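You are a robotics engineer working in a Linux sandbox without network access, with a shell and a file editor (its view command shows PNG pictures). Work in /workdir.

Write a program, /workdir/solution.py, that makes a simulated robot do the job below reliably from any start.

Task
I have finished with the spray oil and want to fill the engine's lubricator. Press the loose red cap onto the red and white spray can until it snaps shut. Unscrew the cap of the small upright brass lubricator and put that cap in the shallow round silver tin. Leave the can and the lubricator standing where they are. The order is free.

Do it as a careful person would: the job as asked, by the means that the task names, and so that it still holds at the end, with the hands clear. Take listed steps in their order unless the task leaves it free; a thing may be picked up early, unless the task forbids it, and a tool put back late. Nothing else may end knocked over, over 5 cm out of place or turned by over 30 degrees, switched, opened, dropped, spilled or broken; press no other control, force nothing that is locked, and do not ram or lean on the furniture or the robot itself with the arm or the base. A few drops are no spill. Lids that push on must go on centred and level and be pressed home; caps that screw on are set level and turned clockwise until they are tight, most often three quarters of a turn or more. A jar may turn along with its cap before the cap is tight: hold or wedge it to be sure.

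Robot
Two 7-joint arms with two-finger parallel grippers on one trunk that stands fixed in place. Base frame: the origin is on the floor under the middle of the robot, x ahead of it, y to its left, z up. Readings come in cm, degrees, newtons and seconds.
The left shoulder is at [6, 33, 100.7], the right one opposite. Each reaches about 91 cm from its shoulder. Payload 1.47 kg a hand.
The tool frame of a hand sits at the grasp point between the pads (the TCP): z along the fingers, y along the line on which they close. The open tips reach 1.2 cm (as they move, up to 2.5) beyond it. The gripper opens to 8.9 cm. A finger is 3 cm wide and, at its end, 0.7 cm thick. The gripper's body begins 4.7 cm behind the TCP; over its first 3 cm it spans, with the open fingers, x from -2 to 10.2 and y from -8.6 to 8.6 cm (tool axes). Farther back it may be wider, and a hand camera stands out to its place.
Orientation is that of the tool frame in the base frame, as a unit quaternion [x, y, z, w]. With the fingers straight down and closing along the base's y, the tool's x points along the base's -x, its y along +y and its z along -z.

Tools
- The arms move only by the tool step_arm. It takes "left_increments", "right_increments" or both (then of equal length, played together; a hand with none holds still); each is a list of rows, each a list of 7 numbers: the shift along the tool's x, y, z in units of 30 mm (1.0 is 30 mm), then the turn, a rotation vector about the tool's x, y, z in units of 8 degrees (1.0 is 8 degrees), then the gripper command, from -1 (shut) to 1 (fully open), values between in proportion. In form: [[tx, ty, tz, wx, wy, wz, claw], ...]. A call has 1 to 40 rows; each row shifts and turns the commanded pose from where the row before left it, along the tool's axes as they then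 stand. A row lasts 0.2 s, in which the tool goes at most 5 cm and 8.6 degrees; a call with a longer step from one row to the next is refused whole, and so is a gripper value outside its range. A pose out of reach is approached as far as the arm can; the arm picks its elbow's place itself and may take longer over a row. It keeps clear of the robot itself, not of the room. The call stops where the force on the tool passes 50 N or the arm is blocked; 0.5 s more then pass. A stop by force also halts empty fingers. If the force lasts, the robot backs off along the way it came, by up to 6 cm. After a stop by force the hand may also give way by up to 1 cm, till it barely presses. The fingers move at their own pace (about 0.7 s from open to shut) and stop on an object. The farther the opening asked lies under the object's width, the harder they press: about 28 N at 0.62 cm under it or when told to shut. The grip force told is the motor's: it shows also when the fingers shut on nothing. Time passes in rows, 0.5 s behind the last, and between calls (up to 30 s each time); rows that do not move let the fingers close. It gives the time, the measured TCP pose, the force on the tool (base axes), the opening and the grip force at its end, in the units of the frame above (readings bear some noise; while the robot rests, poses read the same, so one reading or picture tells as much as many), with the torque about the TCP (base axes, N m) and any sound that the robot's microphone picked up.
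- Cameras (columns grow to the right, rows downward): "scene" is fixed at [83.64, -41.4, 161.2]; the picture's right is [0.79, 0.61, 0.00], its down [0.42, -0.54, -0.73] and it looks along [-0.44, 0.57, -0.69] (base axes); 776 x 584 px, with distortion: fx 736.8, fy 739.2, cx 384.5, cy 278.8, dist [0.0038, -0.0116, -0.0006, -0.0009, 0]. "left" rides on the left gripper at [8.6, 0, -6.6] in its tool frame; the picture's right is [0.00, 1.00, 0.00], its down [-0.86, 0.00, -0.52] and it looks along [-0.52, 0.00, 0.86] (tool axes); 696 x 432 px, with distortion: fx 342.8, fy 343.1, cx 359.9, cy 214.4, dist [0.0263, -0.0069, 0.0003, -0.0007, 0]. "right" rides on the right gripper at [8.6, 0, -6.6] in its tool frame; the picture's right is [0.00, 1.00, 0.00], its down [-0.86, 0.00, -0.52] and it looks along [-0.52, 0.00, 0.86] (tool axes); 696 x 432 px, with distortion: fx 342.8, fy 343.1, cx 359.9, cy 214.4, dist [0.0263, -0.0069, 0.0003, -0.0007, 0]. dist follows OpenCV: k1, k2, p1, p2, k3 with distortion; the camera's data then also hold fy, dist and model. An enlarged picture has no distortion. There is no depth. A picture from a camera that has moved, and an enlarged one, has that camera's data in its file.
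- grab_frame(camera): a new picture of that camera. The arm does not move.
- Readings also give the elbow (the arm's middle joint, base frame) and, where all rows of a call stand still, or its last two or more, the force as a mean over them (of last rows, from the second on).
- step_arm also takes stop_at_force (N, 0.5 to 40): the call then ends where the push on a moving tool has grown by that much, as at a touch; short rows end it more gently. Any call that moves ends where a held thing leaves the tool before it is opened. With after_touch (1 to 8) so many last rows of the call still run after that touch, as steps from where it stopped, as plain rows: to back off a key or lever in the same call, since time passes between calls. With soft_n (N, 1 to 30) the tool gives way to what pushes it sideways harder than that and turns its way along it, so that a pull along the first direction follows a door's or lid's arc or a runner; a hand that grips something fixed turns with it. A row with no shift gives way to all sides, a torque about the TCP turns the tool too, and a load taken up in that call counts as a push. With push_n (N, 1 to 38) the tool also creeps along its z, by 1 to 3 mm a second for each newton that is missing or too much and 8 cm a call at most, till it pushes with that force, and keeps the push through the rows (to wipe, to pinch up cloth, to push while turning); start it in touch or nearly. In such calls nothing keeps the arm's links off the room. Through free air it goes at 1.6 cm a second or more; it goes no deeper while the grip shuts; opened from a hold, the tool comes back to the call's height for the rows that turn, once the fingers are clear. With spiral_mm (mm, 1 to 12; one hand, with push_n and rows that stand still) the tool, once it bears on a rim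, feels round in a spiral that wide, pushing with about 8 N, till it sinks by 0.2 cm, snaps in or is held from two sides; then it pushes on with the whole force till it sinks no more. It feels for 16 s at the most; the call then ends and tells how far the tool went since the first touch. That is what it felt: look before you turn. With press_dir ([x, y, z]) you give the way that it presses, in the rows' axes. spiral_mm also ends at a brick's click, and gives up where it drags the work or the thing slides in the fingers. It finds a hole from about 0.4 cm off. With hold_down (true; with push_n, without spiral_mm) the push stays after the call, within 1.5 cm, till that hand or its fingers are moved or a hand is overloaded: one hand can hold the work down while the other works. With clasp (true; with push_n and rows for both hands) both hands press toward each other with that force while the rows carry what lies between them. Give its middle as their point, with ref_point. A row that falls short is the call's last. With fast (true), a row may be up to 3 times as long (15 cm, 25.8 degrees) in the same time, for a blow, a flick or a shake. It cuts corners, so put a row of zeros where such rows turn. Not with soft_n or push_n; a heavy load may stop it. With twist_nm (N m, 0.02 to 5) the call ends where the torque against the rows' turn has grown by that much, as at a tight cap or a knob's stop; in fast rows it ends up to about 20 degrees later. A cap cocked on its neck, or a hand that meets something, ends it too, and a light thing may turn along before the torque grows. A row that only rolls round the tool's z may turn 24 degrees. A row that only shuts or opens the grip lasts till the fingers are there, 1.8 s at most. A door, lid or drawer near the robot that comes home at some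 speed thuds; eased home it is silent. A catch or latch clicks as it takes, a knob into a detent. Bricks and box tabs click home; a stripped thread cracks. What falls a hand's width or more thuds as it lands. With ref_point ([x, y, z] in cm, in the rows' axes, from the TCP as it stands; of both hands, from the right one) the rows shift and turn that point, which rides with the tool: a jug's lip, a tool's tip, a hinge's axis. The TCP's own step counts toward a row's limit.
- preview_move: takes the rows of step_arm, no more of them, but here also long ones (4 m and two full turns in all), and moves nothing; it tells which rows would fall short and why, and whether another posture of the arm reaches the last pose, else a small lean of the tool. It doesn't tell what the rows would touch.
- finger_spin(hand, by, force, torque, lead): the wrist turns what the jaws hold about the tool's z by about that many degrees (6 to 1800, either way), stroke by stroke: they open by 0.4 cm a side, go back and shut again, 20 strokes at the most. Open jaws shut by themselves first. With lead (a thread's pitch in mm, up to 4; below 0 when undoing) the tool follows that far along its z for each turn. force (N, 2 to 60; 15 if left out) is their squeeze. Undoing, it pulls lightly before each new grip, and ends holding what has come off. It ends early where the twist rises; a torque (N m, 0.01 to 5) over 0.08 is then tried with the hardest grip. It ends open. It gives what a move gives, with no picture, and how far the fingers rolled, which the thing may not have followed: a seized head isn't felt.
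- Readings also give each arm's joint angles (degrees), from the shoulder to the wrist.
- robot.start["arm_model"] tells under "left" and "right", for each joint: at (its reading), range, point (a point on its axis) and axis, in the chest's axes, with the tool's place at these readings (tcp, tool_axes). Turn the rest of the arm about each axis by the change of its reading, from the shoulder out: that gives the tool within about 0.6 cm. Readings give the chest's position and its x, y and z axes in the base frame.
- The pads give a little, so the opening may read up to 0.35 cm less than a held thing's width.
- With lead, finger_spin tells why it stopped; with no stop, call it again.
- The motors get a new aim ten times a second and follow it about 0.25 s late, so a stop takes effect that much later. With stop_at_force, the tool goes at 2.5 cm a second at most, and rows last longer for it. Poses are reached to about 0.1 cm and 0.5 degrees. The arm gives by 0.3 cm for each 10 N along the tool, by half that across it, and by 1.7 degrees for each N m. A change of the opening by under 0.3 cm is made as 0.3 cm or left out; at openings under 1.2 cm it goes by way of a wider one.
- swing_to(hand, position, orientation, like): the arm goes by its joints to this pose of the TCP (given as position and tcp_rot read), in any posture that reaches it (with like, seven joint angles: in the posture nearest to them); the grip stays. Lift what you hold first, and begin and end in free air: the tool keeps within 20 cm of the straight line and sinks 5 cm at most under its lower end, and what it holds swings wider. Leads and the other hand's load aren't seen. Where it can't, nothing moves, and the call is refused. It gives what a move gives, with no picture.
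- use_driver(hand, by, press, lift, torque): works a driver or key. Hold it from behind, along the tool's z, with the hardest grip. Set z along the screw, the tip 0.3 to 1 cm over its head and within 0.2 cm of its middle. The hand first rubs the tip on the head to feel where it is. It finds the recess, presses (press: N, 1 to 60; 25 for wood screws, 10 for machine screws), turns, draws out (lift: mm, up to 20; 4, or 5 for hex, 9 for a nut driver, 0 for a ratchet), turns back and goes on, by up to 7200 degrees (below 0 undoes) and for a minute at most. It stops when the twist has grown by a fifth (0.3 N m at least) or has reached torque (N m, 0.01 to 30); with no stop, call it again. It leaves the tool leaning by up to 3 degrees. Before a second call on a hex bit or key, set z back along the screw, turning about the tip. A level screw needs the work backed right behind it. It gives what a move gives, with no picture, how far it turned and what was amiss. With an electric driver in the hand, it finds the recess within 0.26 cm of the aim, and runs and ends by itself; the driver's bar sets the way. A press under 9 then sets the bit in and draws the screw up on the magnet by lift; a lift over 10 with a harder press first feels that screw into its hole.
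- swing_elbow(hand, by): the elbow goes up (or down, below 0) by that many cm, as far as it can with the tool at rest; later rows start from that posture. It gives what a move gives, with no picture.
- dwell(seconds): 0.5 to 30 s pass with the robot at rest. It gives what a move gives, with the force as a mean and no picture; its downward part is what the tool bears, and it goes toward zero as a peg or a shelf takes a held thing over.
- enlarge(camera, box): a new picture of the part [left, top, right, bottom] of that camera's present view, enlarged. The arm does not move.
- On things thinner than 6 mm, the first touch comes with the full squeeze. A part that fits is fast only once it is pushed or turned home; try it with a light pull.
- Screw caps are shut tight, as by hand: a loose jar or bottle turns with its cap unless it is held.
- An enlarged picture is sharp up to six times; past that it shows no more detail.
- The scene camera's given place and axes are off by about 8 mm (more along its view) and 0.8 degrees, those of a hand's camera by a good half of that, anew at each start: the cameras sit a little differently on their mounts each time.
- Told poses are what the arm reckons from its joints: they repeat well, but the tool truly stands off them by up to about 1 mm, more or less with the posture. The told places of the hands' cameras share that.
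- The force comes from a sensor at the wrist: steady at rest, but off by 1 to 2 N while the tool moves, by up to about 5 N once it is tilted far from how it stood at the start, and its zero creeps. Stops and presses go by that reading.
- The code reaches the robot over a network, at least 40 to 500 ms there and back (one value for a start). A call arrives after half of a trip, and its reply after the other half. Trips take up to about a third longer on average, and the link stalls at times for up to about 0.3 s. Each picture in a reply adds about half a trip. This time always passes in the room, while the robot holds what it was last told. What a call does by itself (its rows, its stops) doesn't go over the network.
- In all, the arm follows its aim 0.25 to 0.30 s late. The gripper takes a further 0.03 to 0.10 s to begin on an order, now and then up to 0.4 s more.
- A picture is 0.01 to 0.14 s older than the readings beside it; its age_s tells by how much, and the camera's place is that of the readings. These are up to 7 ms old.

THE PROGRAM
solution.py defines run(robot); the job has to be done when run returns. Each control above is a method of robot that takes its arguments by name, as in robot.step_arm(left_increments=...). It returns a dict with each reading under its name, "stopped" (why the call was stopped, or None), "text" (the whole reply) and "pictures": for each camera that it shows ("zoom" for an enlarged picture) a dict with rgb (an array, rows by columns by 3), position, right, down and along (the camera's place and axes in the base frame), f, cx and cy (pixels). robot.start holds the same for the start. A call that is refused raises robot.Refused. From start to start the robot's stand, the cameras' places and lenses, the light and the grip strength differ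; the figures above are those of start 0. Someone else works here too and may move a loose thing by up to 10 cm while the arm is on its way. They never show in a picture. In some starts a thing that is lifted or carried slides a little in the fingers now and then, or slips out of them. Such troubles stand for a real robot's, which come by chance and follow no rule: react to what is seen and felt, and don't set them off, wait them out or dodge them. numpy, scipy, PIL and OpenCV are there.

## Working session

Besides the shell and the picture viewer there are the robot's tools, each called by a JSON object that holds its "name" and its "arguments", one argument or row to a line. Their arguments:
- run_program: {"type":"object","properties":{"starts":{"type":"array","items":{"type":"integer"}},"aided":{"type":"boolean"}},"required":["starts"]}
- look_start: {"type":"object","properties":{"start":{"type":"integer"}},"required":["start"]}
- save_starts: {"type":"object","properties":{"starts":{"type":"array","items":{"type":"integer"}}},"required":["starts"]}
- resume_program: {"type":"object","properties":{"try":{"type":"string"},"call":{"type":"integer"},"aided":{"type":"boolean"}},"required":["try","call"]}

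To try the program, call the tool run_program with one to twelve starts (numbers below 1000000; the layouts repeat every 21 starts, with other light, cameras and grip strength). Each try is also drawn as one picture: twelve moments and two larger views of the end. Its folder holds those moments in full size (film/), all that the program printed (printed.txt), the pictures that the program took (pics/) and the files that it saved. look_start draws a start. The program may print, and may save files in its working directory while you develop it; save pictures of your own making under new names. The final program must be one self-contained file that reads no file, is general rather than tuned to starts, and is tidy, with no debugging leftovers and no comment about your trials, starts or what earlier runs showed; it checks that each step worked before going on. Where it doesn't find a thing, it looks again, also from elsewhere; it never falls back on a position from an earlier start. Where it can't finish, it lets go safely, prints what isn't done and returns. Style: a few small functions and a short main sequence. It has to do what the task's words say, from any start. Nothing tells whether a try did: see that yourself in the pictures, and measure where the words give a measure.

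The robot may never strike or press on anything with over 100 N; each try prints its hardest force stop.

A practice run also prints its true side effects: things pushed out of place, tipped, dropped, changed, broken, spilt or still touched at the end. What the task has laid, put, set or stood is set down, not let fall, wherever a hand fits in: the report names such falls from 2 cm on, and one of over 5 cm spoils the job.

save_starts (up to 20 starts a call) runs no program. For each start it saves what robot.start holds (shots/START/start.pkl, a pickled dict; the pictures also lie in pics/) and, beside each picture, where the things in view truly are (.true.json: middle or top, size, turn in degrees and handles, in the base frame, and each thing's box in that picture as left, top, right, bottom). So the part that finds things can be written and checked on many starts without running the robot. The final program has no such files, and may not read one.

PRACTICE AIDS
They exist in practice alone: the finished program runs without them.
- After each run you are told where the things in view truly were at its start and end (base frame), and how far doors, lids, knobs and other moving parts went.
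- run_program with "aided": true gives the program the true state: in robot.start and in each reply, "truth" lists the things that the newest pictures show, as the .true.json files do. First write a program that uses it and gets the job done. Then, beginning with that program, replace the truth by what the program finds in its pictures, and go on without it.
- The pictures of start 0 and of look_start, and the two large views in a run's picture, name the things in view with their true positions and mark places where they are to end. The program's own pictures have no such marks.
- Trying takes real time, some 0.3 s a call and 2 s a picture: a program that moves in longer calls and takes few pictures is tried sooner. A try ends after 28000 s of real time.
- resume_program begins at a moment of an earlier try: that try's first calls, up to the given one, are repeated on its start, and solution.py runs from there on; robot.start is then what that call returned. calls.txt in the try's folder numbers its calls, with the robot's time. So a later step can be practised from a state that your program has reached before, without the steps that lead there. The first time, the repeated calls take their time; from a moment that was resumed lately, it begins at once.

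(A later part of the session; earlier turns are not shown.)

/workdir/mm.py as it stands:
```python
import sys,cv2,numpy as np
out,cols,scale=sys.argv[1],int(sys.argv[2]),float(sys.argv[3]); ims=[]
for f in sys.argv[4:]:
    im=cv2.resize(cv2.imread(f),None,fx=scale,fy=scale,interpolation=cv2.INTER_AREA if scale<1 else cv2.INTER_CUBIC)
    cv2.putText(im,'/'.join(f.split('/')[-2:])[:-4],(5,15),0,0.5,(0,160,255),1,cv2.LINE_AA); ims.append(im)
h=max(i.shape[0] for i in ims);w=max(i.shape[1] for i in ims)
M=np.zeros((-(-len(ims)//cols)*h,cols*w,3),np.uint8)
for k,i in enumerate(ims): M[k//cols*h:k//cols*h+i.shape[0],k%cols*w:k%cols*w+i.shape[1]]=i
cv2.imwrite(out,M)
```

```bash
cd /workdir; for s in 1 2 4 6 13 14; do echo == $s; grep "CAL\|rel \|False\|measure tin" runs/017_start$s/log.txt | sed 's/penetrating//; s/Mz[-0-9.]* //; s/J7 [-0-9]* *//; s/STOP.*change[d]*/STOP/; s/press_red_cap_on r/P/' | cut -c1-210 | head -24; done
```

```text
== 1
   CAL [ 58.88 -12.02  88.  ] 224.86455056776367 [-0.06 -0.14 -1.32  0.21  0.37  0.03] 0.015032674277833629
72 pick_red_cap r n1 [ 58.87 -11.97  91.81] [-125.  110.] F[0.6, -0.2, 2.9] g5.82 lidlid [59.0, -11.9, 90.3] y-90.0 t0 pencan [57.5, 0.0, 96.1] y-90.0 t0 rel [ 0.13  0.07 -1.51]
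79 P n2 [ 57.45  -0.09 111.04] [-125.  110.] F[-0.3, 0.1, 0.4] g5.82 lidlid [57.4, 0.0, 109.5] y-90.0 t0 pencan [57.5, 0.0, 96.1] y-90.0 t0 rel [-0.05  0.09 -1.54]
81 P n1 [ 57.32  -0.06 108.46] [-125.  110.] F[-0.4, 0.2, -0.1] g6.27 lidlid [57.4, -0.1, 107.0] y-90.0 t0 pencan [57.5, 0.0, 96.1] y-90.0 t0 rel [ 0.08 -0.04 -1.46]
86 P n20 [ 57.38   0.   104.81] [-125.  110.] F[0.0, 0.3, 1.0] g6.46 STOP  lidlid [57.4, 0.0, 103.4] y-90.0 t0 pencan [57.5, 0.0, 96.1] y-90.0 t0 rel [ 0.02  0.   -1.41]
90 P n10 [ 57.41   0.01 104.66] [-125.  111.] F[-0.3, 0.0, 0.7] g6.46 STOP snap lidlid [57.5, 0.0, 103.3] y-91.0 t0 pencan [57.5, 0.0, 96.1] y-90.0 t0 rel [ 0.09 -0.01 -1.36]
   CAL [57.58 20.16 88.01] 269.81487455026394 [ 0.32  0.1   0.43 -0.46 -0.37 -0.02] 0.019079985914002385
   measure tin [0.7] True [69.44 26.1  88.01] 0 misfit 0.019
   measure tin [0.86] True [69.56 26.11 88.01] 0 misfit 0.019
   measure tin [0.83] True [69.57 26.12 88.01] 0 misfit 0.028
== 2
   CAL [ 64.01 -17.    88.1 ] 210.45317538254403 [ 0.14 -0.11  0.65  0.02  0.12  0.06] 0.010470984449050983
64 pick_red_cap r n1 [ 64.05 -16.94  91.8 ] [-125.  110.] F[-0.3, -0.1, 2.6] g5.84 lidlid [64.0, -17.0, 90.3] y-91.0 t0 pencan [62.5, -5.0, 96.1] y-90.0 t0 rel [-0.05 -0.06 -1.5 ]
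71 P n2 [ 62.54  -5.02 111.1 ] [-125.  110.] F[0.3, 0.6, 0.0] g5.84 lidlid [62.5, -5.0, 109.6] y-90.0 t0 pencan [62.5, -5.0, 96.1] y-90.0 t0 rel [-0.04  0.02 -1.5 ]
72 P n1 [ 62.41  -4.96 108.6 ] [-125.  110.] F[-0.5, 0.4, 0.0] g6.33 lidlid [62.4, -5.1, 107.2] y-90.0 t0 pencan [62.5, -5.0, 96.1] y-90.0 t0 rel [-0.01 -0.14 -1.4 ]
77 P n20 [ 62.52  -4.93 104.81] [-125.  110.] F[0.4, 0.4, 1.3] g6.49 STOP  lidlid [62.5, -5.0, 103.4] y-90.0 t0 pencan [62.5, -5.0, 96.1] y-90.0 t0 rel [-0.02 -0.07 -1.41]
80 P n9 [ 62.59  -4.95 104.66] [-125.  111.] F[0.8, 0.6, 0.9] g6.49 STOP snap lidlid [62.6, -5.0, 103.3] y-91.0 t0 pencan [62.5, -5.0, 96.1] y-90.0 t0 rel [ 0.01 -0.05 -1.36]
   CAL [62.34 14.89 87.95] 270.04408888687993 [-0.29 -0.1  -0.72 -0.06  0.08  0.16] 0.018885426386027037
   measure tin [0.7] True [74.26 20.86 87.95] 0 misfit 0.019
   measure tin [0.71] True [74.35 20.84 87.95] 0 misfit 0.019
   measure tin [0.71] True [74.29 20.84 87.95] 0 misfit 0.019
   measure tin [0.71] True [74.25 20.86 87.95] 0 misfit 0.019
== 4
   CAL [ 58.87 -12.09  88.09] 226.1321682038414 [-0.22 -0.03 -0.16 -0.06 -0.05 -0.15] 0.026271270879204226
55 pick_red_cap r n1 [ 58.86 -12.05  91.6 ] [-125.  110.] F[-1.1, -0.3, 2.3] g5.84 lidlid [59.0, -11.9, 90.3] y-90.0 t0 pencan [57.5, 0.0, 96.1] y-90.0 t0 rel [ 0.14  0.15 -1.3 ]
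60 P n2 [ 57.49  -0.15 111.02] [-125.  110.] F[-0.5, 0.1, -0.8] g5.84 lidlid [57.6, 0.0, 109.7] y-90.0 t0 pencan [57.5, 0.0, 96.1] y-90.0 t0 rel [ 0.11  0.15 -1.32]
61 P n1 [ 57.31  -0.11 108.62] [-125.  110.] F[-0.4, -0.2, 0.2] g5.84 lidlid [57.4, 0.0, 107.3] y-90.0 t0 pencan [57.5, 0.0, 96.1] y-90.0 t0 rel [ 0.09  0.11 -1.32]
65 P n21 [ 57.4   -0.02 104.6 ] [-125.  110.] F[-0.3, -0.2, 0.2] g6.47 STOP  lidlid [57.5, 0.1, 103.4] y-90.0 t0 pencan [57.4, 0.1, 96.1] y-90.0 t0 rel [ 0.1   0.12 -1.2 ]
68 P n9 [ 57.4   -0.07 104.48] [-125.  111.] F[-1.0, 0.0, 1.2] g6.47 STOP snap lidlid [57.5, 0.1, 103.3] y-90.0 t0 pencan [57.5, 0.1, 96.1] y-90.0 t0 rel [ 0.1   0.17 -1.18]
   CAL [57.37 20.05 87.93] 269.60280429747434 [ 0.05 -0.06  0.06 -0.15 -0.4  -0.1 ] 0.016469790285855507
   measure tin [0.71] True [69.45 26.09 87.93] 0 misfit 0.016
   measure tin [0.88] True [69.39 25.97 87.93] 0 misfit 0.016
   measure tin [0.87] True [69.38 25.99 87.93] 0 misfit 0.039
== 6
   CAL [ 59.02 -16.97  88.14] 289.0049069908893 [ 0.24  0.19 -0.24  0.13  0.05  0.04] 0.010619096152156532
65 pick_red_cap r n1 [ 59.05 -16.86  91.62] [-125.  110.] F[-0.7, -0.7, 2.2] g5.84 lidlid [59.0, -16.9, 90.3] y-90.0 t0 pencan [57.5, -5.0, 96.1] y-90.0 t0 rel [-0.05 -0.04 -1.32]
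71 P n2 [ 57.54  -5.   111.12] [-125.  110.] F[0.3, -0.2, -0.9] g5.84 lidlid [57.5, -5.1, 109.8] y-90.0 t0 pencan [57.5, -5.0, 96.1] y-90.0 t0 rel [-0.04 -0.1  -1.32]
73 P n1 [ 57.48  -5.05 108.64] [-125.  110.] F[0.0, -0.1, -0.4] g5.84 lidlid [57.5, -5.1, 107.3] y-91.0 t1 pencan [57.5, -5.0, 96.1] y-90.0 t0 rel [ 0.02 -0.05 -1.34]
78 P n21 [ 57.56  -4.94 104.48] [-125.  110.] F[0.3, 0.5, 0.6] g6.49 STOP  lidlid [57.4, -5.2, 103.5] y-91.0 t0 pencan [57.4, -5.2, 96.1] y-90.0 t0 rel [-0.16 -0.26 -0.98]
81 P n8 [ 57.63  -4.86 104.32] [-125.  111.] F[-0.6, 1.2, 19.8] g6.49 snap lidlid [57.5, -5.1, 103.3] y-91.0 t0 pencan [57.5, -5.1, 96.1] y-90.0 t0 rel [-0.13 -0.24 -1.02]
   CAL [57.44 15.06 87.96] 269.28847053862387 [-0.28  0.22 -0.37 -0.2  -0.25  0.02] 0.014735401199135138
   measure tin [0.7] True [69.51 20.91 87.96] 0 misfit 0.015
   measure tin [0.83] True [69.55 20.99 87.96] 0 misfit 0.015
   measure tin [0.83] True [69.45 20.99 87.96] 0 misfit 0.031
== 13
   CAL [ 63.99 -17.07  88.13] 133.654269253577 [ 0.01  0.35 -0.86 -0.04 -0.18 -0.  ] 0.011972410610825107
66 pick_red_cap r n1 [ 63.89 -17.16  91.64] [-125.  110.] F[0.1, 0.7, 1.2] g5.83 lidlid [64.0, -17.0, 90.3] y-91.0 t0 pencan [62.5, -5.0, 96.1] y-90.0 t0 rel [ 0.11  0.16 -1.34]
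73 P n2 [ 62.6   -5.13 111.24] [-125.  110.] F[0.0, 0.8, 0.7] g5.83 lidlid [62.5, -5.2, 110.1] y-91.0 t1 pencan [62.5, -5.0, 96.1] y-90.0 t0 rel [-0.1  -0.07 -1.14]
74 P n1 [ 62.45  -5.11 108.53] [-125.  110.] F[0.2, 0.5, 0.5] g5.83 lidlid [62.4, -5.2, 107.5] y-91.0 t1 pencan [62.5, -5.0, 96.1] y-90.0 t0 rel [-0.05 -0.09 -1.03]
80 P n20 [ 62.53  -5.09 104.47] [-125.  110.] F[0.7, 1.1, 1.7] g6.48 STOP  lidlid [62.4, -5.2, 103.5] y-91.0 t1 pencan [62.4, -5.2, 96.1] y-91.0 t0 rel [-0.13 -0.11 -0.97]
82 P n8 [ 62.57  -5.08 104.29] [-125.  111.] F[-3.3, 0.3, 20.5] g6.48 snap lidlid [62.5, -5.2, 103.3] y-91.0 t0 pencan [62.5, -5.2, 96.1] y-91.0 t0 rel [-0.07 -0.12 -0.99]
   CAL [62.37 15.01 87.97] 269.837968767366 [-0.26 -0.61 -0.61  0.08 -0.28 -0.06] 0.01649911551436994
   measure tin [0.7] True [74.05 20.9  87.97] 0 misfit 0.016
   measure tin [0.71] True [74.03 20.93 87.97] 0 misfit 0.016
   measure tin [0.71] True [74.05 20.89 87.97] 0 misfit 0.016
   measure tin [0.72] True [74.03 20.89 87.97] 0 misfit 0.016
== 14
   CAL [ 58.97 -12.03  88.13] 149.49946832570905 [-0.08 -0.04 -0.95  0.39 -0.07 -0.02] 0.010898922787609918
68 pick_red_cap r n1 [ 58.94 -11.98  91.74] [-125.  110.] F[-0.2, 0.2, 2.9] g5.92 lidlid [59.0, -11.9, 90.3] y-91.0 t0 pencan [57.5, 0.0, 96.1] y-90.0 t0 rel [ 0.06  0.08 -1.44]
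74 P n2 [ 57.56  -0.11 111.14] [-125.  110.] F[0.3, -0.2, 1.0] g5.92 lidlid [57.6, -0.1, 109.7] y-90.0 t0 pencan [57.5, 0.0, 96.1] y-90.0 t0 rel [ 0.04  0.01 -1.44]
76 P n1 [ 57.4    0.03 108.62] [-125.  110.] F[0.2, 0.6, -0.3] g6.31 lidlid [57.5, 0.0, 107.3] y-90.0 t0 pencan [57.5, 0.0, 96.1] y-90.0 t0 rel [ 0.1  -0.03 -1.32]
81 P n20 [ 57.53  -0.13 104.77] [-125.  110.] F[-0.1, -0.1, 0.9] g6.49 STOP  lidlid [57.5, -0.1, 103.4] y-90.0 t0 pencan [57.5, -0.1, 96.1] y-90.0 t0 rel [-0.03  0.03 -1.37]
84 P n9 [ 57.52  -0.04 104.25] [-125.  111.] F[-2.6, -1.0, 18.5] g6.49 snap lidlid [57.5, -0.1, 103.3] y-91.0 t0 pencan [57.5, -0.1, 96.1] y-90.0 t0 rel [-0.02 -0.06 -0.95]
   CAL [57.62 19.96 87.95] 269.6404379360564 [-0.11  0.13 -1.    0.19 -0.11 -0.05] 0.014607925368824194
   measure tin [0.71] True [69.47 25.92 87.95] 0 misfit 0.015
   measure tin [0.86] True [69.6  25.97 87.95] 0 misfit 0.015
   measure lubricator [0.65] False None 270 misfit 0.388
   measure lubricator [0.46] False None 270 misfit 1.230
   measure lubricator [0.47] False None 270 misfit 0.733
   measure lubricator [0.41, 0.34] False None 270 misfit 0.618
   measure lubricator [0.65] False None 269 misfit 0.350
   measure lubricator [0.45, 0.37] False None 269 misfit 1.295
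   measure lubricator [0.45, 0.32] False None 269 misfit 0.732
   measure lubricator [0.33] False None 269 misfit 0.730
   measure lubricator [0.75, 0.41] False None 269 misfit 0.829
   measure lubricator [0.66] False None 269 misfit 0.346
   measure lubricator [0.46] False None 269 misfit 1.297
   measure lubricator [0.35] False None 269 misfit 1.271
   measure lubricator [0.5, 0.31] False None 269 misfit 0.642
   measure lubricator [0.62] False None 269 misfit 0.395
   measure lubricator [0.49] False None 269 misfit 1.268
```

```bash
cd /workdir; awk '/measure tin/{f=1} f' runs/017_start2/log.txt | cut -c1-120 | head -14; awk '/hold_lub/{f=1} f' runs/017_start14/log.txt | cut -c1-120 | head -14; grep -n "grab_frame\|enlarge" runs/017_start2/calls.txt | sed -n '38,46p' | cut -c1-150;  grep "grab_frame\|enlarge" runs/017_start14/calls.txt | sed -n '38,50p' | cut -c1-150; ls runs/017_start6/pics/*.png | tail -4
```

```text
   measure tin [0.7] True [74.26 20.86 87.95] 0 misfit 0.019
138 locate l n40 [ 57.    20.68 116.03] [325. 103.] F[-0.1, 0.0, 0.1] Mz0.0 g8.88 J7 -26   
140 locate l n6 [ 55.42  18.17 114.89] [365. 106.] F[0.1, -0.3, 0.1] Mz-0.01 g8.88 J7 19   
147 find l n26 [ 47.93  18.01 119.94] [195. 100.] F[0.5, 0.3, -0.6] Mz-0.01 g8.88 J7 -143   
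   measure tin [0.71] True [74.35 20.84 87.95] 0 misfit 0.019
152 locate l n40 [ 58.01  21.45 116.05] [309. 104.] F[0.1, 0.2, 0.3] Mz0.0 g8.88 J7 -40   
154 locate l n1 [ 57.37  21.1  115.66] [316. 104.] F[0.0, 0.1, 0.8] Mz0.0 g8.88 J7 -34   
158 find l n18 [ 48.14  17.92 120.1 ] [195. 100.] F[0.2, 0.6, -0.5] Mz-0.01 g8.88 J7 -142   
   measure tin [0.71] True [74.29 20.84 87.95] 0 misfit 0.019
163 locate l n36 [ 59.4   21.32 116.31] [293. 103.] F[0.2, 0.1, 0.0] Mz0.01 g8.88 J7 -57   
168 find l n15 [ 48.01  18.02 120.  ] [195. 100.] F[0.6, 0.3, -0.3] Mz0.0 g8.88 J7 -142   
   measure tin [0.71] True [74.25 20.86 87.95] 0 misfit 0.019
173 locate l n31 [ 60.72  20.75 116.08] [281. 103.] F[0.2, 0.3, 0.2] Mz0.01 g8.88 J7 -69   
174 let_go l n1 [ 60.71  20.75 116.06] [281. 103.] F[0.4, 0.3, 0.0] Mz0.01 g8.88 J7 -69   
162 hold_lubricator r n1 [ 36.5  -27.55 117.59] [165.  90.] F[0.3, -0.2, 0.3] Mz-0.01 g4.44 J7 -148  snap | o F[0.5, -0.
166 locate r n17 [ 53.97  13.21 111.36] [65. 81.] F[-0.1, 0.4, 0.5] Mz-0.01 g4.44 J7 -22  snap 
171 find r n18 [ 47.99 -18.11 120.06] [165. 100.] F[-0.5, 0.6, -0.3] Mz-0.02 g4.44 J7 -143  snap 
   measure lubricator [0.65] False None 270 misfit 0.388
   measure lubricator [0.46] False None 270 misfit 1.230
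   measure lubricator [0.47] False None 270 misfit 0.733
   measure lubricator [0.41, 0.34] False None 270 misfit 0.618
177 find r n5 [ 41.98  -2.99 120.13] [165. 110.] F[0.5, 0.2, 0.0] Mz-0.02 g4.44 J7 -118  snap 
   measure lubricator [1.0] True [57.52 20.14 88.13] 269 misfit 0.024
182 locate r n25 [ 46.87   7.07 115.64] [98. 96.] F[-0.3, 0.3, 0.2] Mz-0.01 g4.44 J7 -51  snap 
186 find r n11 [ 47.95 -18.15 120.12] [165. 100.] F[-0.5, 0.0, 0.0] Mz0.0 g4.44 J7 -143  snap 
   measure lubricator [0.65] False None 269 misfit 0.350
   measure lubricator [0.45, 0.37] False None 269 misfit 1.295
   measure lubricator [0.45, 0.32] False None 269 misfit 0.732
75:75 121.8 s enlarge
78:78 132.8 s grab_frame
79:79 133.3 s enlarge
82:82 140.7 s grab_frame
84:84 147.1 s grab_frame
85:85 147.6 s enlarge
88:88 153.7 s grab_frame
90:90 158.6 s grab_frame
91:91 159.1 s enlarge
76 131.3 s enlarge
79 142.7 s grab_frame
80 143.4 s enlarge
83 155.2 s grab_frame
84 155.9 s enlarge
88 166.3 s grab_frame
90 171.4 s grab_frame
91 172.0 s enlarge
92 172.8 s enlarge
93 173.7 s enlarge
94 174.5 s enlarge
96 177.3 s grab_frame
97 177.9 s enlarge
runs/017_start6/pics/119_zoom.png
runs/017_start6/pics/263_left.png
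runs/017_start6/pics/264_zoom.png
runs/017_start6/pics/266_left.png
```

```bash
cd /workdir; python3 mm.py m.png 2 1 runs/017_start6/pics/266_left.png $(ls runs/017_start4/pics/*left.png | tail -1) runs/017_start6/pics/263_left.png runs/017_start1/pics/$(grep -o "" /dev/null; ls runs/017_start1/pics | grep "right.png" | sed -n '13p')
```

```text
(no output)
```

View /workdir/m.png

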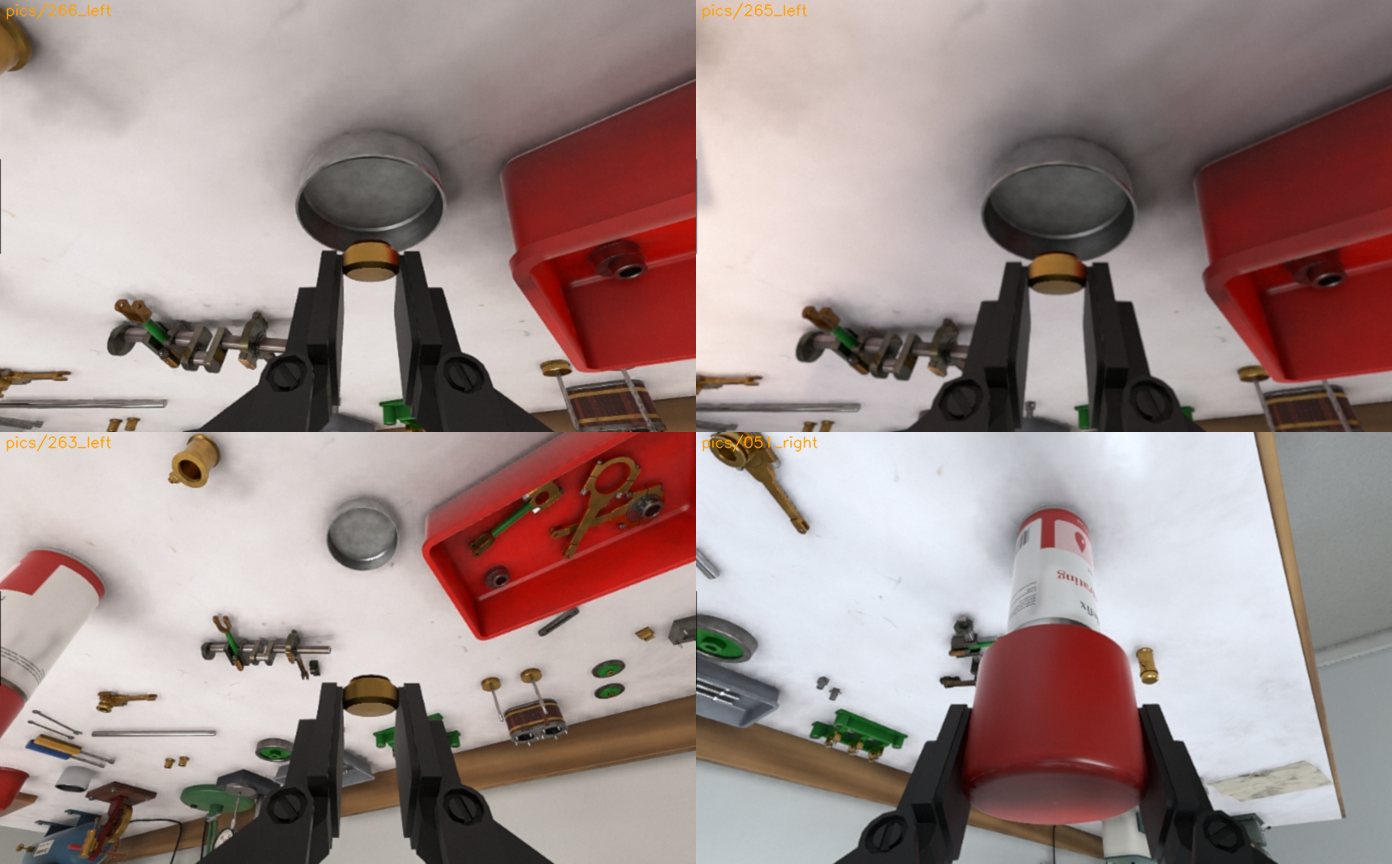

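```bash
cd /workdir && cat src/main.py
```

```text
"""Press the red cap onto the spray can; unscrew the lubricator's cap and lay it in the tin.

Lengths are in cm, angles in degrees and forces in newtons. A hand's attitude is given by its
yaw (the bearing of its camera) and its dip (how far the fingers point below the horizontal).
"""
from dataclasses import dataclass

import cv2
import numpy as np
from scipy.ndimage import label, map_coordinates
from scipy.optimize import least_squares
from scipy.spatial.transform import Rotation

UP = np.array([0.0, 0.0, 1.0])
BENCH_GUESS = 88.0    # first guess at the bench's height; each hand measures it
TRAVEL = 23.0         # at this height over the bench a hand clears everything on it
AIM = 14.0            # things are viewed this far off the fingers' direction, clear of a load
OPEN = 8.87
CORNER = np.array([1.55, 0.0, 2.5])    # the fingertips' corner on the camera's side, tool frame
HAND_BOXES = np.array([[[-1.6, -5.5, -2], [1.6, 5.5, 2.5]], [[-2.1, -8.6, -8], [2.1, 8.6, -2]],
                       [[-5.3, -5.3, -30], [3.8, 5.3, -7]], [[3, -2.5, -9.5], [10.2, 2.5, -6]]])
CAN_RADIUS, CAN_SHOULDER, CAN_TOP = 3.3, 13.0, 16.2
TIN_RADIUS = 3.05


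class Trouble(Exception):
    """A step has not worked."""


# ---------------------------------------------------------------- geometry

def bearing(yaw):
    yaw = np.radians(yaw)
    return np.stack([np.cos(yaw), np.sin(yaw), 0 * yaw], -1)


def attitude(yaw, dip):
    """The tool's axes as the columns of a matrix."""
    cos, sin = np.cos(np.radians(dip)), np.sin(np.radians(dip))
    x, z = bearing(yaw) * sin + UP * cos, bearing(yaw) * cos - UP * sin
    return np.column_stack([x, np.cross(z, x), z])


def near_angle(angle, middle):
    return middle + (angle - middle + 180) % 360 - 180


def apart(a, b):
    return np.linalg.norm((a - b)[..., :2], axis=-1)


def arc(radius, height, first=0, last=345, count=13):
    return radius * bearing(np.linspace(first, last, count)) + height * UP


def rings(*profile):
    return np.concatenate([arc(radius, height, 0, 356, 90) for radius, height in profile])


def can_clearance(can, position, axes):
    """The room between the spray can and a hand at this pose."""
    spine = (can.at + np.arange(CAN_TOP)[:, None] * UP - position) @ axes
    nearest = np.clip(spine[:, None], HAND_BOXES[:, 0], HAND_BOXES[:, 1])
    return np.linalg.norm(spine[:, None] - nearest, axis=-1).min() - CAN_RADIUS


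# ---------------------------------------------------------------- what the things look like

@dataclass
class Thing:
    """A round thing on the bench; its points are given from the middle of its foot.

    A cue (map, inner, outer) says that a picture's map is higher at the inner points than at
    the outer ones; their angle 0 faces the camera. The outline runs round `sharp` and `faint`,
    and is only measured where it runs along `sharp`.
    """
    name: str
    radius: float
    height: float
    cues: list
    sharp: np.ndarray = None
    faint: np.ndarray = None
    at: np.ndarray = None
    yaw: float = 0.0


def red_cap():
    return Thing("red cap", 3.3, 4.5, [
        ("red", arc(1.8, 4.5), None),
        ("red", arc(2.8, 4.5, 90, 270), arc(3.8, 4.5, 90, 270)),
        ("red", arc(2.8, 4.5, -80, 80), arc(3.9, 0, -80, 80))],
        sharp=rings((3.23, 4.05), (3.2, 4.22), (3.1, 4.37), (2.95, 4.47), (2.78, 4.5)),
        faint=rings((3.23, 0)))


def spray_can():
    return Thing("spray can", CAN_RADIUS, 2.0, [
        ("red", arc(3.25, 0.9, -60, 60), arc(3.8, 0, -60, 60)),
        ("grey", arc(3.25, 6.5, -70, 70), None)],
        sharp=rings((3.25, 0.35)), faint=rings((4.6, 6)))


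def lubricator():
    pipe = [arc(radius, along)[:, ::-1] + 2.59 * UP
            for radius, along in ((0.15, 2.15), (0.32, 1.85), (0.32, 1.4))]
    body = rings((1.06, 0.02), (1.08, 3.4), (0.98, 4.04), (0.86, 4.17), (0, 4.3))
    return Thing("lubricator", 2.2, 4.3, [
        ("brass", np.linspace((0.8, 0, 0.3), (0.8, 0, 4), 9), None),
        ("brass", arc(0.6, 4.1, 90, 270), arc(1.5, 4.1, 90, 270)),
        ("brass", arc(0.6, 4.1, -90, 90), arc(1.6, 0, -90, 90))],
        sharp=np.concatenate([body, *pipe]), faint=np.zeros((0, 3)))


def brass_cap():
    return Thing("lubricator's cap", 1.0, 1.0, [
        ("brass", arc(0.3, 0.6), None), ("brass", arc(0.65, 0.6), arc(1.6, 0.5))])


def silver_tin():
    return Thing("tin", TIN_RADIUS, 1.6, [
        ("dark", arc(2.9, 1.3, 100, 260, 17), arc(3.35, 1.6, 100, 260, 17)),
        ("dark", arc(2.9, 1.6, 70, 290, 17), arc(4.2, 0, 70, 290, 17)),
        ("grey", arc(2.0, 0.1), None), ("grey", arc(2.9, 1.3, 100, 260), None)])


# ---------------------------------------------------------------- pictures

COMPASS = bearing(np.arange(0, 360, 10))[:, :2].T


def colour_maps(rgb):
    """Where a picture is red, brass, grey and dark, once its colour cast is taken out."""
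    soft = cv2.GaussianBlur(rgb.astype(np.float32), (0, 0), 0.8) + 6
    low, high = soft.min(2), soft.max(2)
    plain = soft[(low > 0.75 * high) & (high < 255) & (low > 60)]
    if len(plain) > 500:
        soft /= np.median(plain / plain.mean(1, keepdims=True), 0)
    r, g, b = soft.transpose(2, 0, 1)
    maps = {"red": (r - g > 0.25 * r) & (g - b < 0.5 * (r - g)) & (r > 35),
            "brass": (g - b > 0.24 * g) & (r > g) & (g - b > 0.3 * (r - g)) & (r > 30),
            "grey": soft.min(2) > 0.7 * soft.max(2),
            "dark": -np.log(g) / 0.45}
    return {name: layer.astype(np.float32) for name, layer in maps.items()}


class Camera:
    """A pinhole camera whose told place is corrected by a shift and a turn (six numbers)."""

    def __init__(self, picture, correction):
        self.origin = np.array(picture["position"])
        self.axes = np.column_stack([picture[key] for key in ("right", "down", "along")])
        self.origin = self.origin + self.axes @ correction[:3]
        self.axes = self.axes @ Rotation.from_rotvec(correction[3:], degrees=True).as_matrix()
        self.focal, self.middle = picture["f"], np.array([picture["cx"], picture["cy"]])
        self.size = np.array(picture["rgb"].shape[1::-1])

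    def slopes(self, points):
        local = (points - self.origin) @ self.axes
        return local[..., :2] / np.maximum(local[..., 2:], 0.1)

    def pixels(self, points):
        return self.slopes(points) * self.focal + self.middle

    def on_level(self, pixels, height):
        rays = np.column_stack([(pixels - self.middle) / self.focal, np.ones(len(pixels))])
        rays = rays @ self.axes.T
        rays = rays[rays[:, 2] < -0.3]
        return self.origin + rays * (height - self.origin[2]) / rays[:, 2:]


def likely_places(thing, maps, camera, bench):
    """The places on the bench where a picture meets all of a thing's cues, the best first."""
    lattice = np.mgrid[:camera.size[0]:3, :camera.size[1]:3].reshape(2, -1).T
    places = camera.on_level(lattice, bench)
    towards = (camera.origin - places) * (1, 1, 0)
    towards /= np.linalg.norm(towards, axis=1, keepdims=True) + 1e-9
    frames = np.stack([towards, np.cross(UP, towards), 0 * towards + UP], 1)
    scores = np.ones(len(places))
    for name, inner, outer in thing.cues:
        def sample(points):
            pixels = camera.pixels(places[:, None] + points @ frames)
            return map_coordinates(maps[name].T, pixels.T, order=1, cval=np.nan)
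        rise = sample(inner) - (0 if outer is None else sample(outer))
        scores *= np.nan_to_num(rise).clip(0, 1).mean(0)
        keep = scores > 0.3
        places, frames, scores = places[keep], frames[keep], scores[keep]
    found = []
    while len(places) and len(found) < 4:
        same = apart(places, places[scores.argmax()]) < 1.5 * thing.radius
        found.append((places[same & (scores > 0.95 * scores.max())].mean(0), scores.max()))
        places, scores = places[~same], scores[~same]
    return found


def outline(thing, place, maps, camera):
    """How far the thing's colour reaches in each direction of a picture."""
    shell = place + rings((thing.radius + 0.5, -0.3), (thing.radius + 0.5, thing.height + 0.3))
    hull = cv2.convexHull(camera.pixels(shell).astype(np.int32))
    blobs = label(cv2.morphologyEx(maps[thing.cues[0][0]], cv2.MORPH_OPEN, np.ones((3, 3))))[0]
    inside = cv2.fillConvexPoly(np.zeros(blobs.shape, np.uint8), hull, 1)
    share = np.bincount(blobs.ravel(), inside.ravel()) / np.bincount(blobs.ravel())
    mask = (blobs > 0) & (inside > 0) & (share[blobs] > 0.25)
    pixels = np.vstack([np.argwhere(mask)[:, ::-1], camera.pixels(place + thing.height / 2 * UP)])
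    return ((pixels - camera.middle) / camera.focal @ COMPASS).max(0)


def outline_misfit(thing, place, yaw, sights, correction):
    """By how much the outlines seen differ from those of the thing at this place."""
    turn = Rotation.from_euler("z", yaw, degrees=True).as_matrix()
    points = place + np.concatenate([thing.sharp, thing.faint]) @ turn.T
    misfits = []
    for picture, seen in sights:
        camera = Camera(picture, correction)
        reach = camera.slopes(points) @ COMPASS
        depth = (place - camera.origin) @ camera.axes[:, 2]
        misfits.append((seen - reach.max(0)) * depth * (reach.argmax(0) < len(thing.sharp)))
    return np.concatenate(misfits)


def fit_outlines(thing, place, yaws, sights, correction, height_doubt, camera_doubt):
    """The place, yaw and camera correction that explain the outlines best, and what is left."""
    def misfit(x):
        return outline_misfit(thing, x[:3], x[3], sights, x[4:])

    def solve(guess):
        return least_squares(lambda x: np.r_[misfit(x) / 0.1, (x - guess) / doubt], guess,
                             x_scale=doubt, loss="soft_l1", max_nfev=25)
    doubt = np.r_[10, 10, height_doubt, 300, [camera_doubt] * 6]
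    best = min((solve(np.r_[place, yaw, correction]) for yaw in yaws), key=lambda s: s.cost).x
    left = misfit(best)
    return best[:3], best[3], best[4:], np.sqrt(np.mean(left[left != 0] ** 2))


# ---------------------------------------------------------------- an arm with its camera

class Arm:
    def __init__(self, robot, side, readings):
        self.robot, self.side, self.readings = robot, side, readings
        self.sign = 1 if side == "left" else -1
        self.rest_yaw = 180 + 15 * self.sign
        self.middle_yaw = 180 + 165 * self.sign    # the wrist turns half round either way from here
        self.claw = 1.0
        self.heard = ""
        self.bench = BENCH_GUESS
        self.correction = np.zeros(6)
        position, axes = self.pose()
        self.lens = axes.T @ (robot.start["pictures"][side]["position"] - position)

    def read(self, name):
        return self.readings[f"{self.side}_{name}"]

    def pose(self):
        return np.array(self.read("position")), Rotation.from_quat(self.read("tcp_rot")).as_matrix()

    def angles(self):
        """The hand's yaw, counted the way that its wrist can turn, and its dip."""
        x, y, z = self.pose()[1].T
        yaw = near_angle(np.degrees(np.arctan2(y[0], -y[1])), self.middle_yaw)
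        return yaw, np.degrees(np.arctan2(-z[2], x[2]))

    def rows(self, target, yaw, dip, part, stride):
        """Rows that take a part of the hand straight to the target."""
        position, axes = self.pose()
        first, last = np.r_[position + axes @ part, self.angles()], np.r_[target, yaw, dip]
        count = max(np.linalg.norm((last - first)[:3]) / stride, np.abs(last - first)[3:].sum() / 7)
        rows = []
        for stage in np.linspace(first, last, int(count) + 2)[1:]:
            next_axes = attitude(*stage[3:])
            next_position = stage[:3] - next_axes @ part
            turn = Rotation.from_matrix(axes.T @ next_axes).as_rotvec(degrees=True)
            rows.append(np.r_[axes.T @ (next_position - position) / 3, turn / 8, self.claw].tolist())
            position, axes = next_position, next_axes
        return rows

    def play(self, rows, **options):
        """Play the rows; True if they ended at a touch that was asked for."""
        self.readings.update(self.robot.step_arm(**{f"{self.side}_increments": rows}, **options))
        self.heard += str(self.readings.pop("heard", None) or "")
        stopped = self.readings["stopped"]
        if stopped and "left the tool" in stopped:
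            raise Trouble(f"what the {self.side} hand held has slipped out")
        if stopped and not options:
            raise Trouble(f"the {self.side} arm was {stopped}")
        return bool(stopped)

    def go(self, target, yaw, dip, part=np.zeros(3), touch=None):
        """Move to a pose; with `touch`, stop at that force and tell whether it came."""
        rows = self.rows(target, yaw, dip, part, 0.25 if touch else 3.5)
        options = {"stop_at_force": touch} if touch else {}
        return any(self.play(rows[i:i + 40], **options) for i in range(0, len(rows), 40))

    def reach(self, target, yaw, dip, part=np.zeros(3)):
        """Move to a pose through free air and make sure that the hand is there."""
        for _ in range(3):
            self.go(target, yaw, dip, part)
            position, axes = self.pose()
            if np.linalg.norm(position + axes @ part - target) < 0.2:
                return
        raise Trouble(f"the {self.side} arm cannot reach {target.round()}")

    def rise(self, by, touch=None):
        return self.go(self.pose()[0] + by * UP, *self.angles(), touch=touch)

    def travel(self, target, yaw, dip):
        """Go up, and over everything on the bench, to a pose above it."""
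        missing = self.bench + TRAVEL - self.pose()[0][2]
        if missing > 1:
            self.rise(missing)
        self.go(target, yaw, dip)

    def grip(self, gap):
        """Ask for this opening and tell the one that was reached."""
        self.claw = 2 * gap / OPEN - 1
        self.play([[0.0] * 6 + [self.claw]])
        return self.read("finger_gap")

    def park(self):
        self.travel(np.array([38, 28 * self.sign, self.bench + 32]), self.rest_yaw, 90)

    def face(self, thing, yaw, dip):
        """Bring the camera to where it looks at the thing from this attitude."""
        axes = attitude(yaw, dip)
        ray = attitude(yaw, dip + AIM)[:, 2]
        start = thing.at + thing.height / 2 * UP - axes @ self.lens
        self.travel(start + ray * (self.bench + TRAVEL - start[2]) / ray[2], yaw, dip)

    def glance(self, thing):
        """The camera as it stands and the places in its view where the thing may be."""
        picture = self.robot.grab_frame(camera=self.side)["pictures"][self.side]
        camera = Camera(picture, self.correction)
        return camera, likely_places(thing, colour_maps(picture["rgb"]), camera, self.bench)

    def look_for(self, thing):
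        """Note where the thing is, if it can be seen from here, and return that sight of it."""
        wide, places = self.glance(thing)
        for rough, _ in places:
            if thing.at is not None and apart(rough, thing.at) > 15:
                continue
            corners = wide.pixels(rough + rings((thing.radius + 3, 0), (thing.radius + 3, 4)))
            box = np.r_[corners.min(0).clip(0), np.minimum(corners.max(0), wide.size)]
            zoom = self.robot.enlarge(camera=self.side, box=box.astype(int).tolist())
            sight = self.measure(thing, zoom["pictures"]["zoom"])
            if sight:
                return sight
        return None

    def measure(self, thing, picture):
        camera, maps = Camera(picture, self.correction), colour_maps(picture["rgb"])
        for place, score in likely_places(thing, maps, camera, self.bench):
            sight, yaw, misfit = (picture, None), 0, 0
            if thing.sharp is not None:
                sight = picture, outline(thing, place, maps, camera)
                doubt = 0.01 if self.correction.any() else 1
                place, yaw, _, misfit = fit_outlines(thing, place, range(0, 360, 72), [sight],
                                                     self.correction, doubt, 0.001)
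            if score > 0.5 and misfit < 0.1:
                thing.at, thing.yaw = place, yaw
                return sight
        return None


# ---------------------------------------------------------------- finding things

def find(arm, thing):
    """Search the bench for the thing from one place after another."""
    thing.at = None
    for x, y, dip in ((48, 18, 100), (42, 3, 110), (55, 8, 90), (52, 32, 90), (42, 15, 80)):
        arm.travel(np.array([x, y * arm.sign, arm.bench + 32]), arm.rest_yaw, dip)
        if arm.look_for(thing):
            return
    raise Trouble(f"the {thing.name} is not to be seen")


def locate(arm, thing, yaw, dip):
    """Measure the thing's place from close by, following it if it has been moved."""
    for _ in range(4):
        if thing.at is None:
            find(arm, thing)
        expected = thing.at
        arm.face(thing, yaw, dip)
        sight = arm.look_for(thing)
        if not sight:
            thing.at = None
            yaw += 35 * np.sign(arm.middle_yaw - yaw)
        elif apart(thing.at, expected) < 3:
            return sight
    raise Trouble(f"the {thing.name} cannot be measured")


def calibrate(arm, thing, views):
    """Look at a thing from all round to learn how the camera sits and how high the bench is."""
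    for _ in range(3):
        sights = [locate(arm, thing, yaw, dip) for yaw, dip in views]
        place, yaw, correction, misfit = fit_outlines(thing, thing.at, [thing.yaw], sights,
                                                      np.zeros(6), 5, 0.45)
        if misfit < 0.08:
            thing.at, thing.yaw, arm.correction, arm.bench = place, yaw, correction, place[2]
            return
        views = views[::-1]
    raise Trouble(f"the views of the {thing.name} do not agree")


def has_stayed(arm, thing):
    """A last look before a touch: the thing is still where the hand is going."""
    return any(apart(place, thing.at) < 0.8 for place, _ in arm.glance(thing)[1])


def with_retries(arm, step, *things, tries=4):
    """Run a step; after a failure let go safely and begin it again."""
    for left in reversed(range(tries)):
        try:
            return step(arm, *things)
        except Trouble as trouble:
            print(f"{step.__name__}: {trouble}")
            let_go(arm)
            if not left:
                raise


def let_go(arm):
    arm.grip(min(OPEN, arm.read("finger_gap") + 2))
    arm.rise(max(0, arm.bench + TRAVEL - arm.pose()[0][2]))


# ---------------------------------------------------------------- the spray can

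CAP_GRIP = 3.5        # the red cap is held this far over its lower edge
CAP_YAW, CAP_DIP = -125, 110


def pick_red_cap(arm, cap, can):
    def room(yaw):
        return min(2, can_clearance(can, cap.at + CAP_GRIP * UP, attitude(yaw, CAP_DIP)))
    arm.grip(OPEN)
    yaw = max(range(CAP_YAW, 170, 20), key=room)
    locate(arm, cap, yaw, CAP_DIP)
    spot = cap.at + CAP_GRIP * UP
    arm.go(cap.at + TRAVEL * UP, yaw, CAP_DIP)
    arm.reach(spot + 5 * UP, yaw, CAP_DIP)
    if not has_stayed(arm, cap):
        raise Trouble("the red cap has moved")
    if arm.go(spot, yaw, CAP_DIP, touch=5):
        raise Trouble("a finger met something beside the red cap")
    if not 5.3 < arm.grip(0) < 6.9:
        raise Trouble("the fingers missed the red cap")


def press_red_cap_on(arm, cap, can):
    pick_red_cap(arm, cap, can)
    locate(arm, can, CAP_YAW, CAP_DIP)
    seat = can.at + (CAN_SHOULDER + CAP_GRIP) * UP
    arm.go(can.at + TRAVEL * UP, CAP_YAW, CAP_DIP)
    arm.reach(seat + 4 * UP, CAP_YAW, CAP_DIP)
    arm.heard = ""
    arm.go(seat - UP, CAP_YAW, CAP_DIP, touch=3)
    arm.go(seat - 2 * UP, CAP_YAW, CAP_DIP, touch=22)
    if "snap" not in arm.heard:
        raise Trouble("the red cap has not snapped on")
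    arm.grip(OPEN)


def cap_the_can(left, right, can):
    cap = red_cap()
    calibrate(right, cap, [(165, 115), (130, 90), (20, 70), (-50, 90), (CAP_YAW, CAP_DIP)])
    locate(right, can, CAP_YAW, CAP_DIP)
    with_retries(right, press_red_cap_on, cap, can)


# ---------------------------------------------------------------- the lubricator

HOLD_DIP, TURN_DIP = 23, 120    # the hands lean apart, so that both fit on the small lubricator
STROKE = 22                     # the turning hand swings this far to either side


def hold_lubricator(arm, body, can):
    """Take the body by its flanges, with its pipe between the fingers; tell the hand's yaw."""
    arm.grip(4.5)
    locate(arm, body, 60, 80)

    def room(yaw):
        return min(1, can_clearance(can, body.at - 2 * bearing(yaw) + 2 * UP, attitude(yaw, HOLD_DIP)))
    yaws = near_angle(body.yaw + 180, 45) + np.linspace(-29, 29, 5)
    yaw = max(sorted(yaws, key=lambda y: abs(y - 45)), key=room)
    spot = body.at + 1.2 * bearing(yaw) + 2.8 * UP
    arm.go(spot + TRAVEL * UP, yaw, HOLD_DIP, CORNER)
    arm.reach(spot + 5 * UP, yaw, HOLD_DIP, CORNER)
    arm.go(spot - 0.8 * UP, yaw, HOLD_DIP, CORNER, touch=3)
    position, axes = arm.pose()
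    if abs((position + axes @ CORNER - spot)[2]) > 0.5:
        raise Trouble("the fingers did not come down to the bench beside the lubricator")
    arm.reach(position + 0.1 * UP, yaw, HOLD_DIP)
    if not 1.8 < arm.grip(0) < 2.4:
        raise Trouble("the fingers missed the lubricator")
    arm.rise(-0.8)
    return yaw


def comes_loose(arm, unloaded):
    """Pull lightly upward: a cap that is off its thread follows and takes no force."""
    for _ in range(4):
        arm.rise(0.4)
        if arm.read("force")[2] < unloaded - 2.5:
            return False
    return True


def unscrew(arm, body, yaw):
    """Turn the cap stroke by stroke until a light pull takes it off."""
    height = 3.5

    def pose(swing, lift):
        spot = body.at + 0.3 * bearing(yaw + swing) + (height + lift) * UP
        return spot, yaw + swing, TURN_DIP, CORNER
    arm.grip(3.2)
    locate(arm, body, yaw, 100)
    arm.go(*pose(-STROKE, TRAVEL - 6))
    for _ in range(45):
        arm.grip(3.2)
        arm.reach(*pose(-STROKE, 1.0))
        unloaded = arm.read("force")[2]
        arm.go(*pose(-STROKE, 0))
        gap = arm.grip(0)
        if not 1.85 < gap < 2.12:
            height += 0.1 if gap > 2 else -0.1
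            continue
        arm.go(*pose(STROKE, 0))
        if comes_loose(arm, unloaded):
            arm.rise(3)
            return
    raise Trouble("the lubricator's cap does not come off")


def lay_in_tin(arm, tin):
    yaw, dip = 505, 108
    locate(arm, tin, yaw, dip)
    spot = tin.at + 0.8 * bearing(yaw)
    arm.reach(spot + 4 * UP, yaw, dip, CORNER)
    if not has_stayed(arm, tin):
        raise Trouble("the tin has moved")
    arm.go(spot, yaw, dip, CORNER, touch=2.5)
    arm.grip(arm.read("finger_gap") + 0.6)
    arm.rise(4)


def open_the_lubricator(left, right, can):
    body, tin = lubricator(), silver_tin()
    calibrate(left, body, [(195, 120), (230, 90), (340, 70), (400, 90), (490, 112)])
    locate(left, tin, 505, 108)
    left.travel(np.array([45, 35, left.bench + 28]), 420, 100)
    yaw = with_retries(right, hold_lubricator, body, can)
    unscrew(left, body, yaw + 360)
    left.face(tin, 505, 108)
    let_go(right)
    right.park()
    lay_in_tin(left, tin)


def run(robot):
    readings = dict(robot.start)
    left, right = Arm(robot, "left", readings), Arm(robot, "right", readings)
    can = spray_can()
    left.park()
    for job in (cap_the_can, open_the_lubricator):
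        try:
            job(left, right, can)
        except (Trouble, robot.Refused) as trouble:
            print(f"Not done: {job.__name__}: {trouble}")
        for arm in (left, right):
            let_go(arm)
            arm.park()
```

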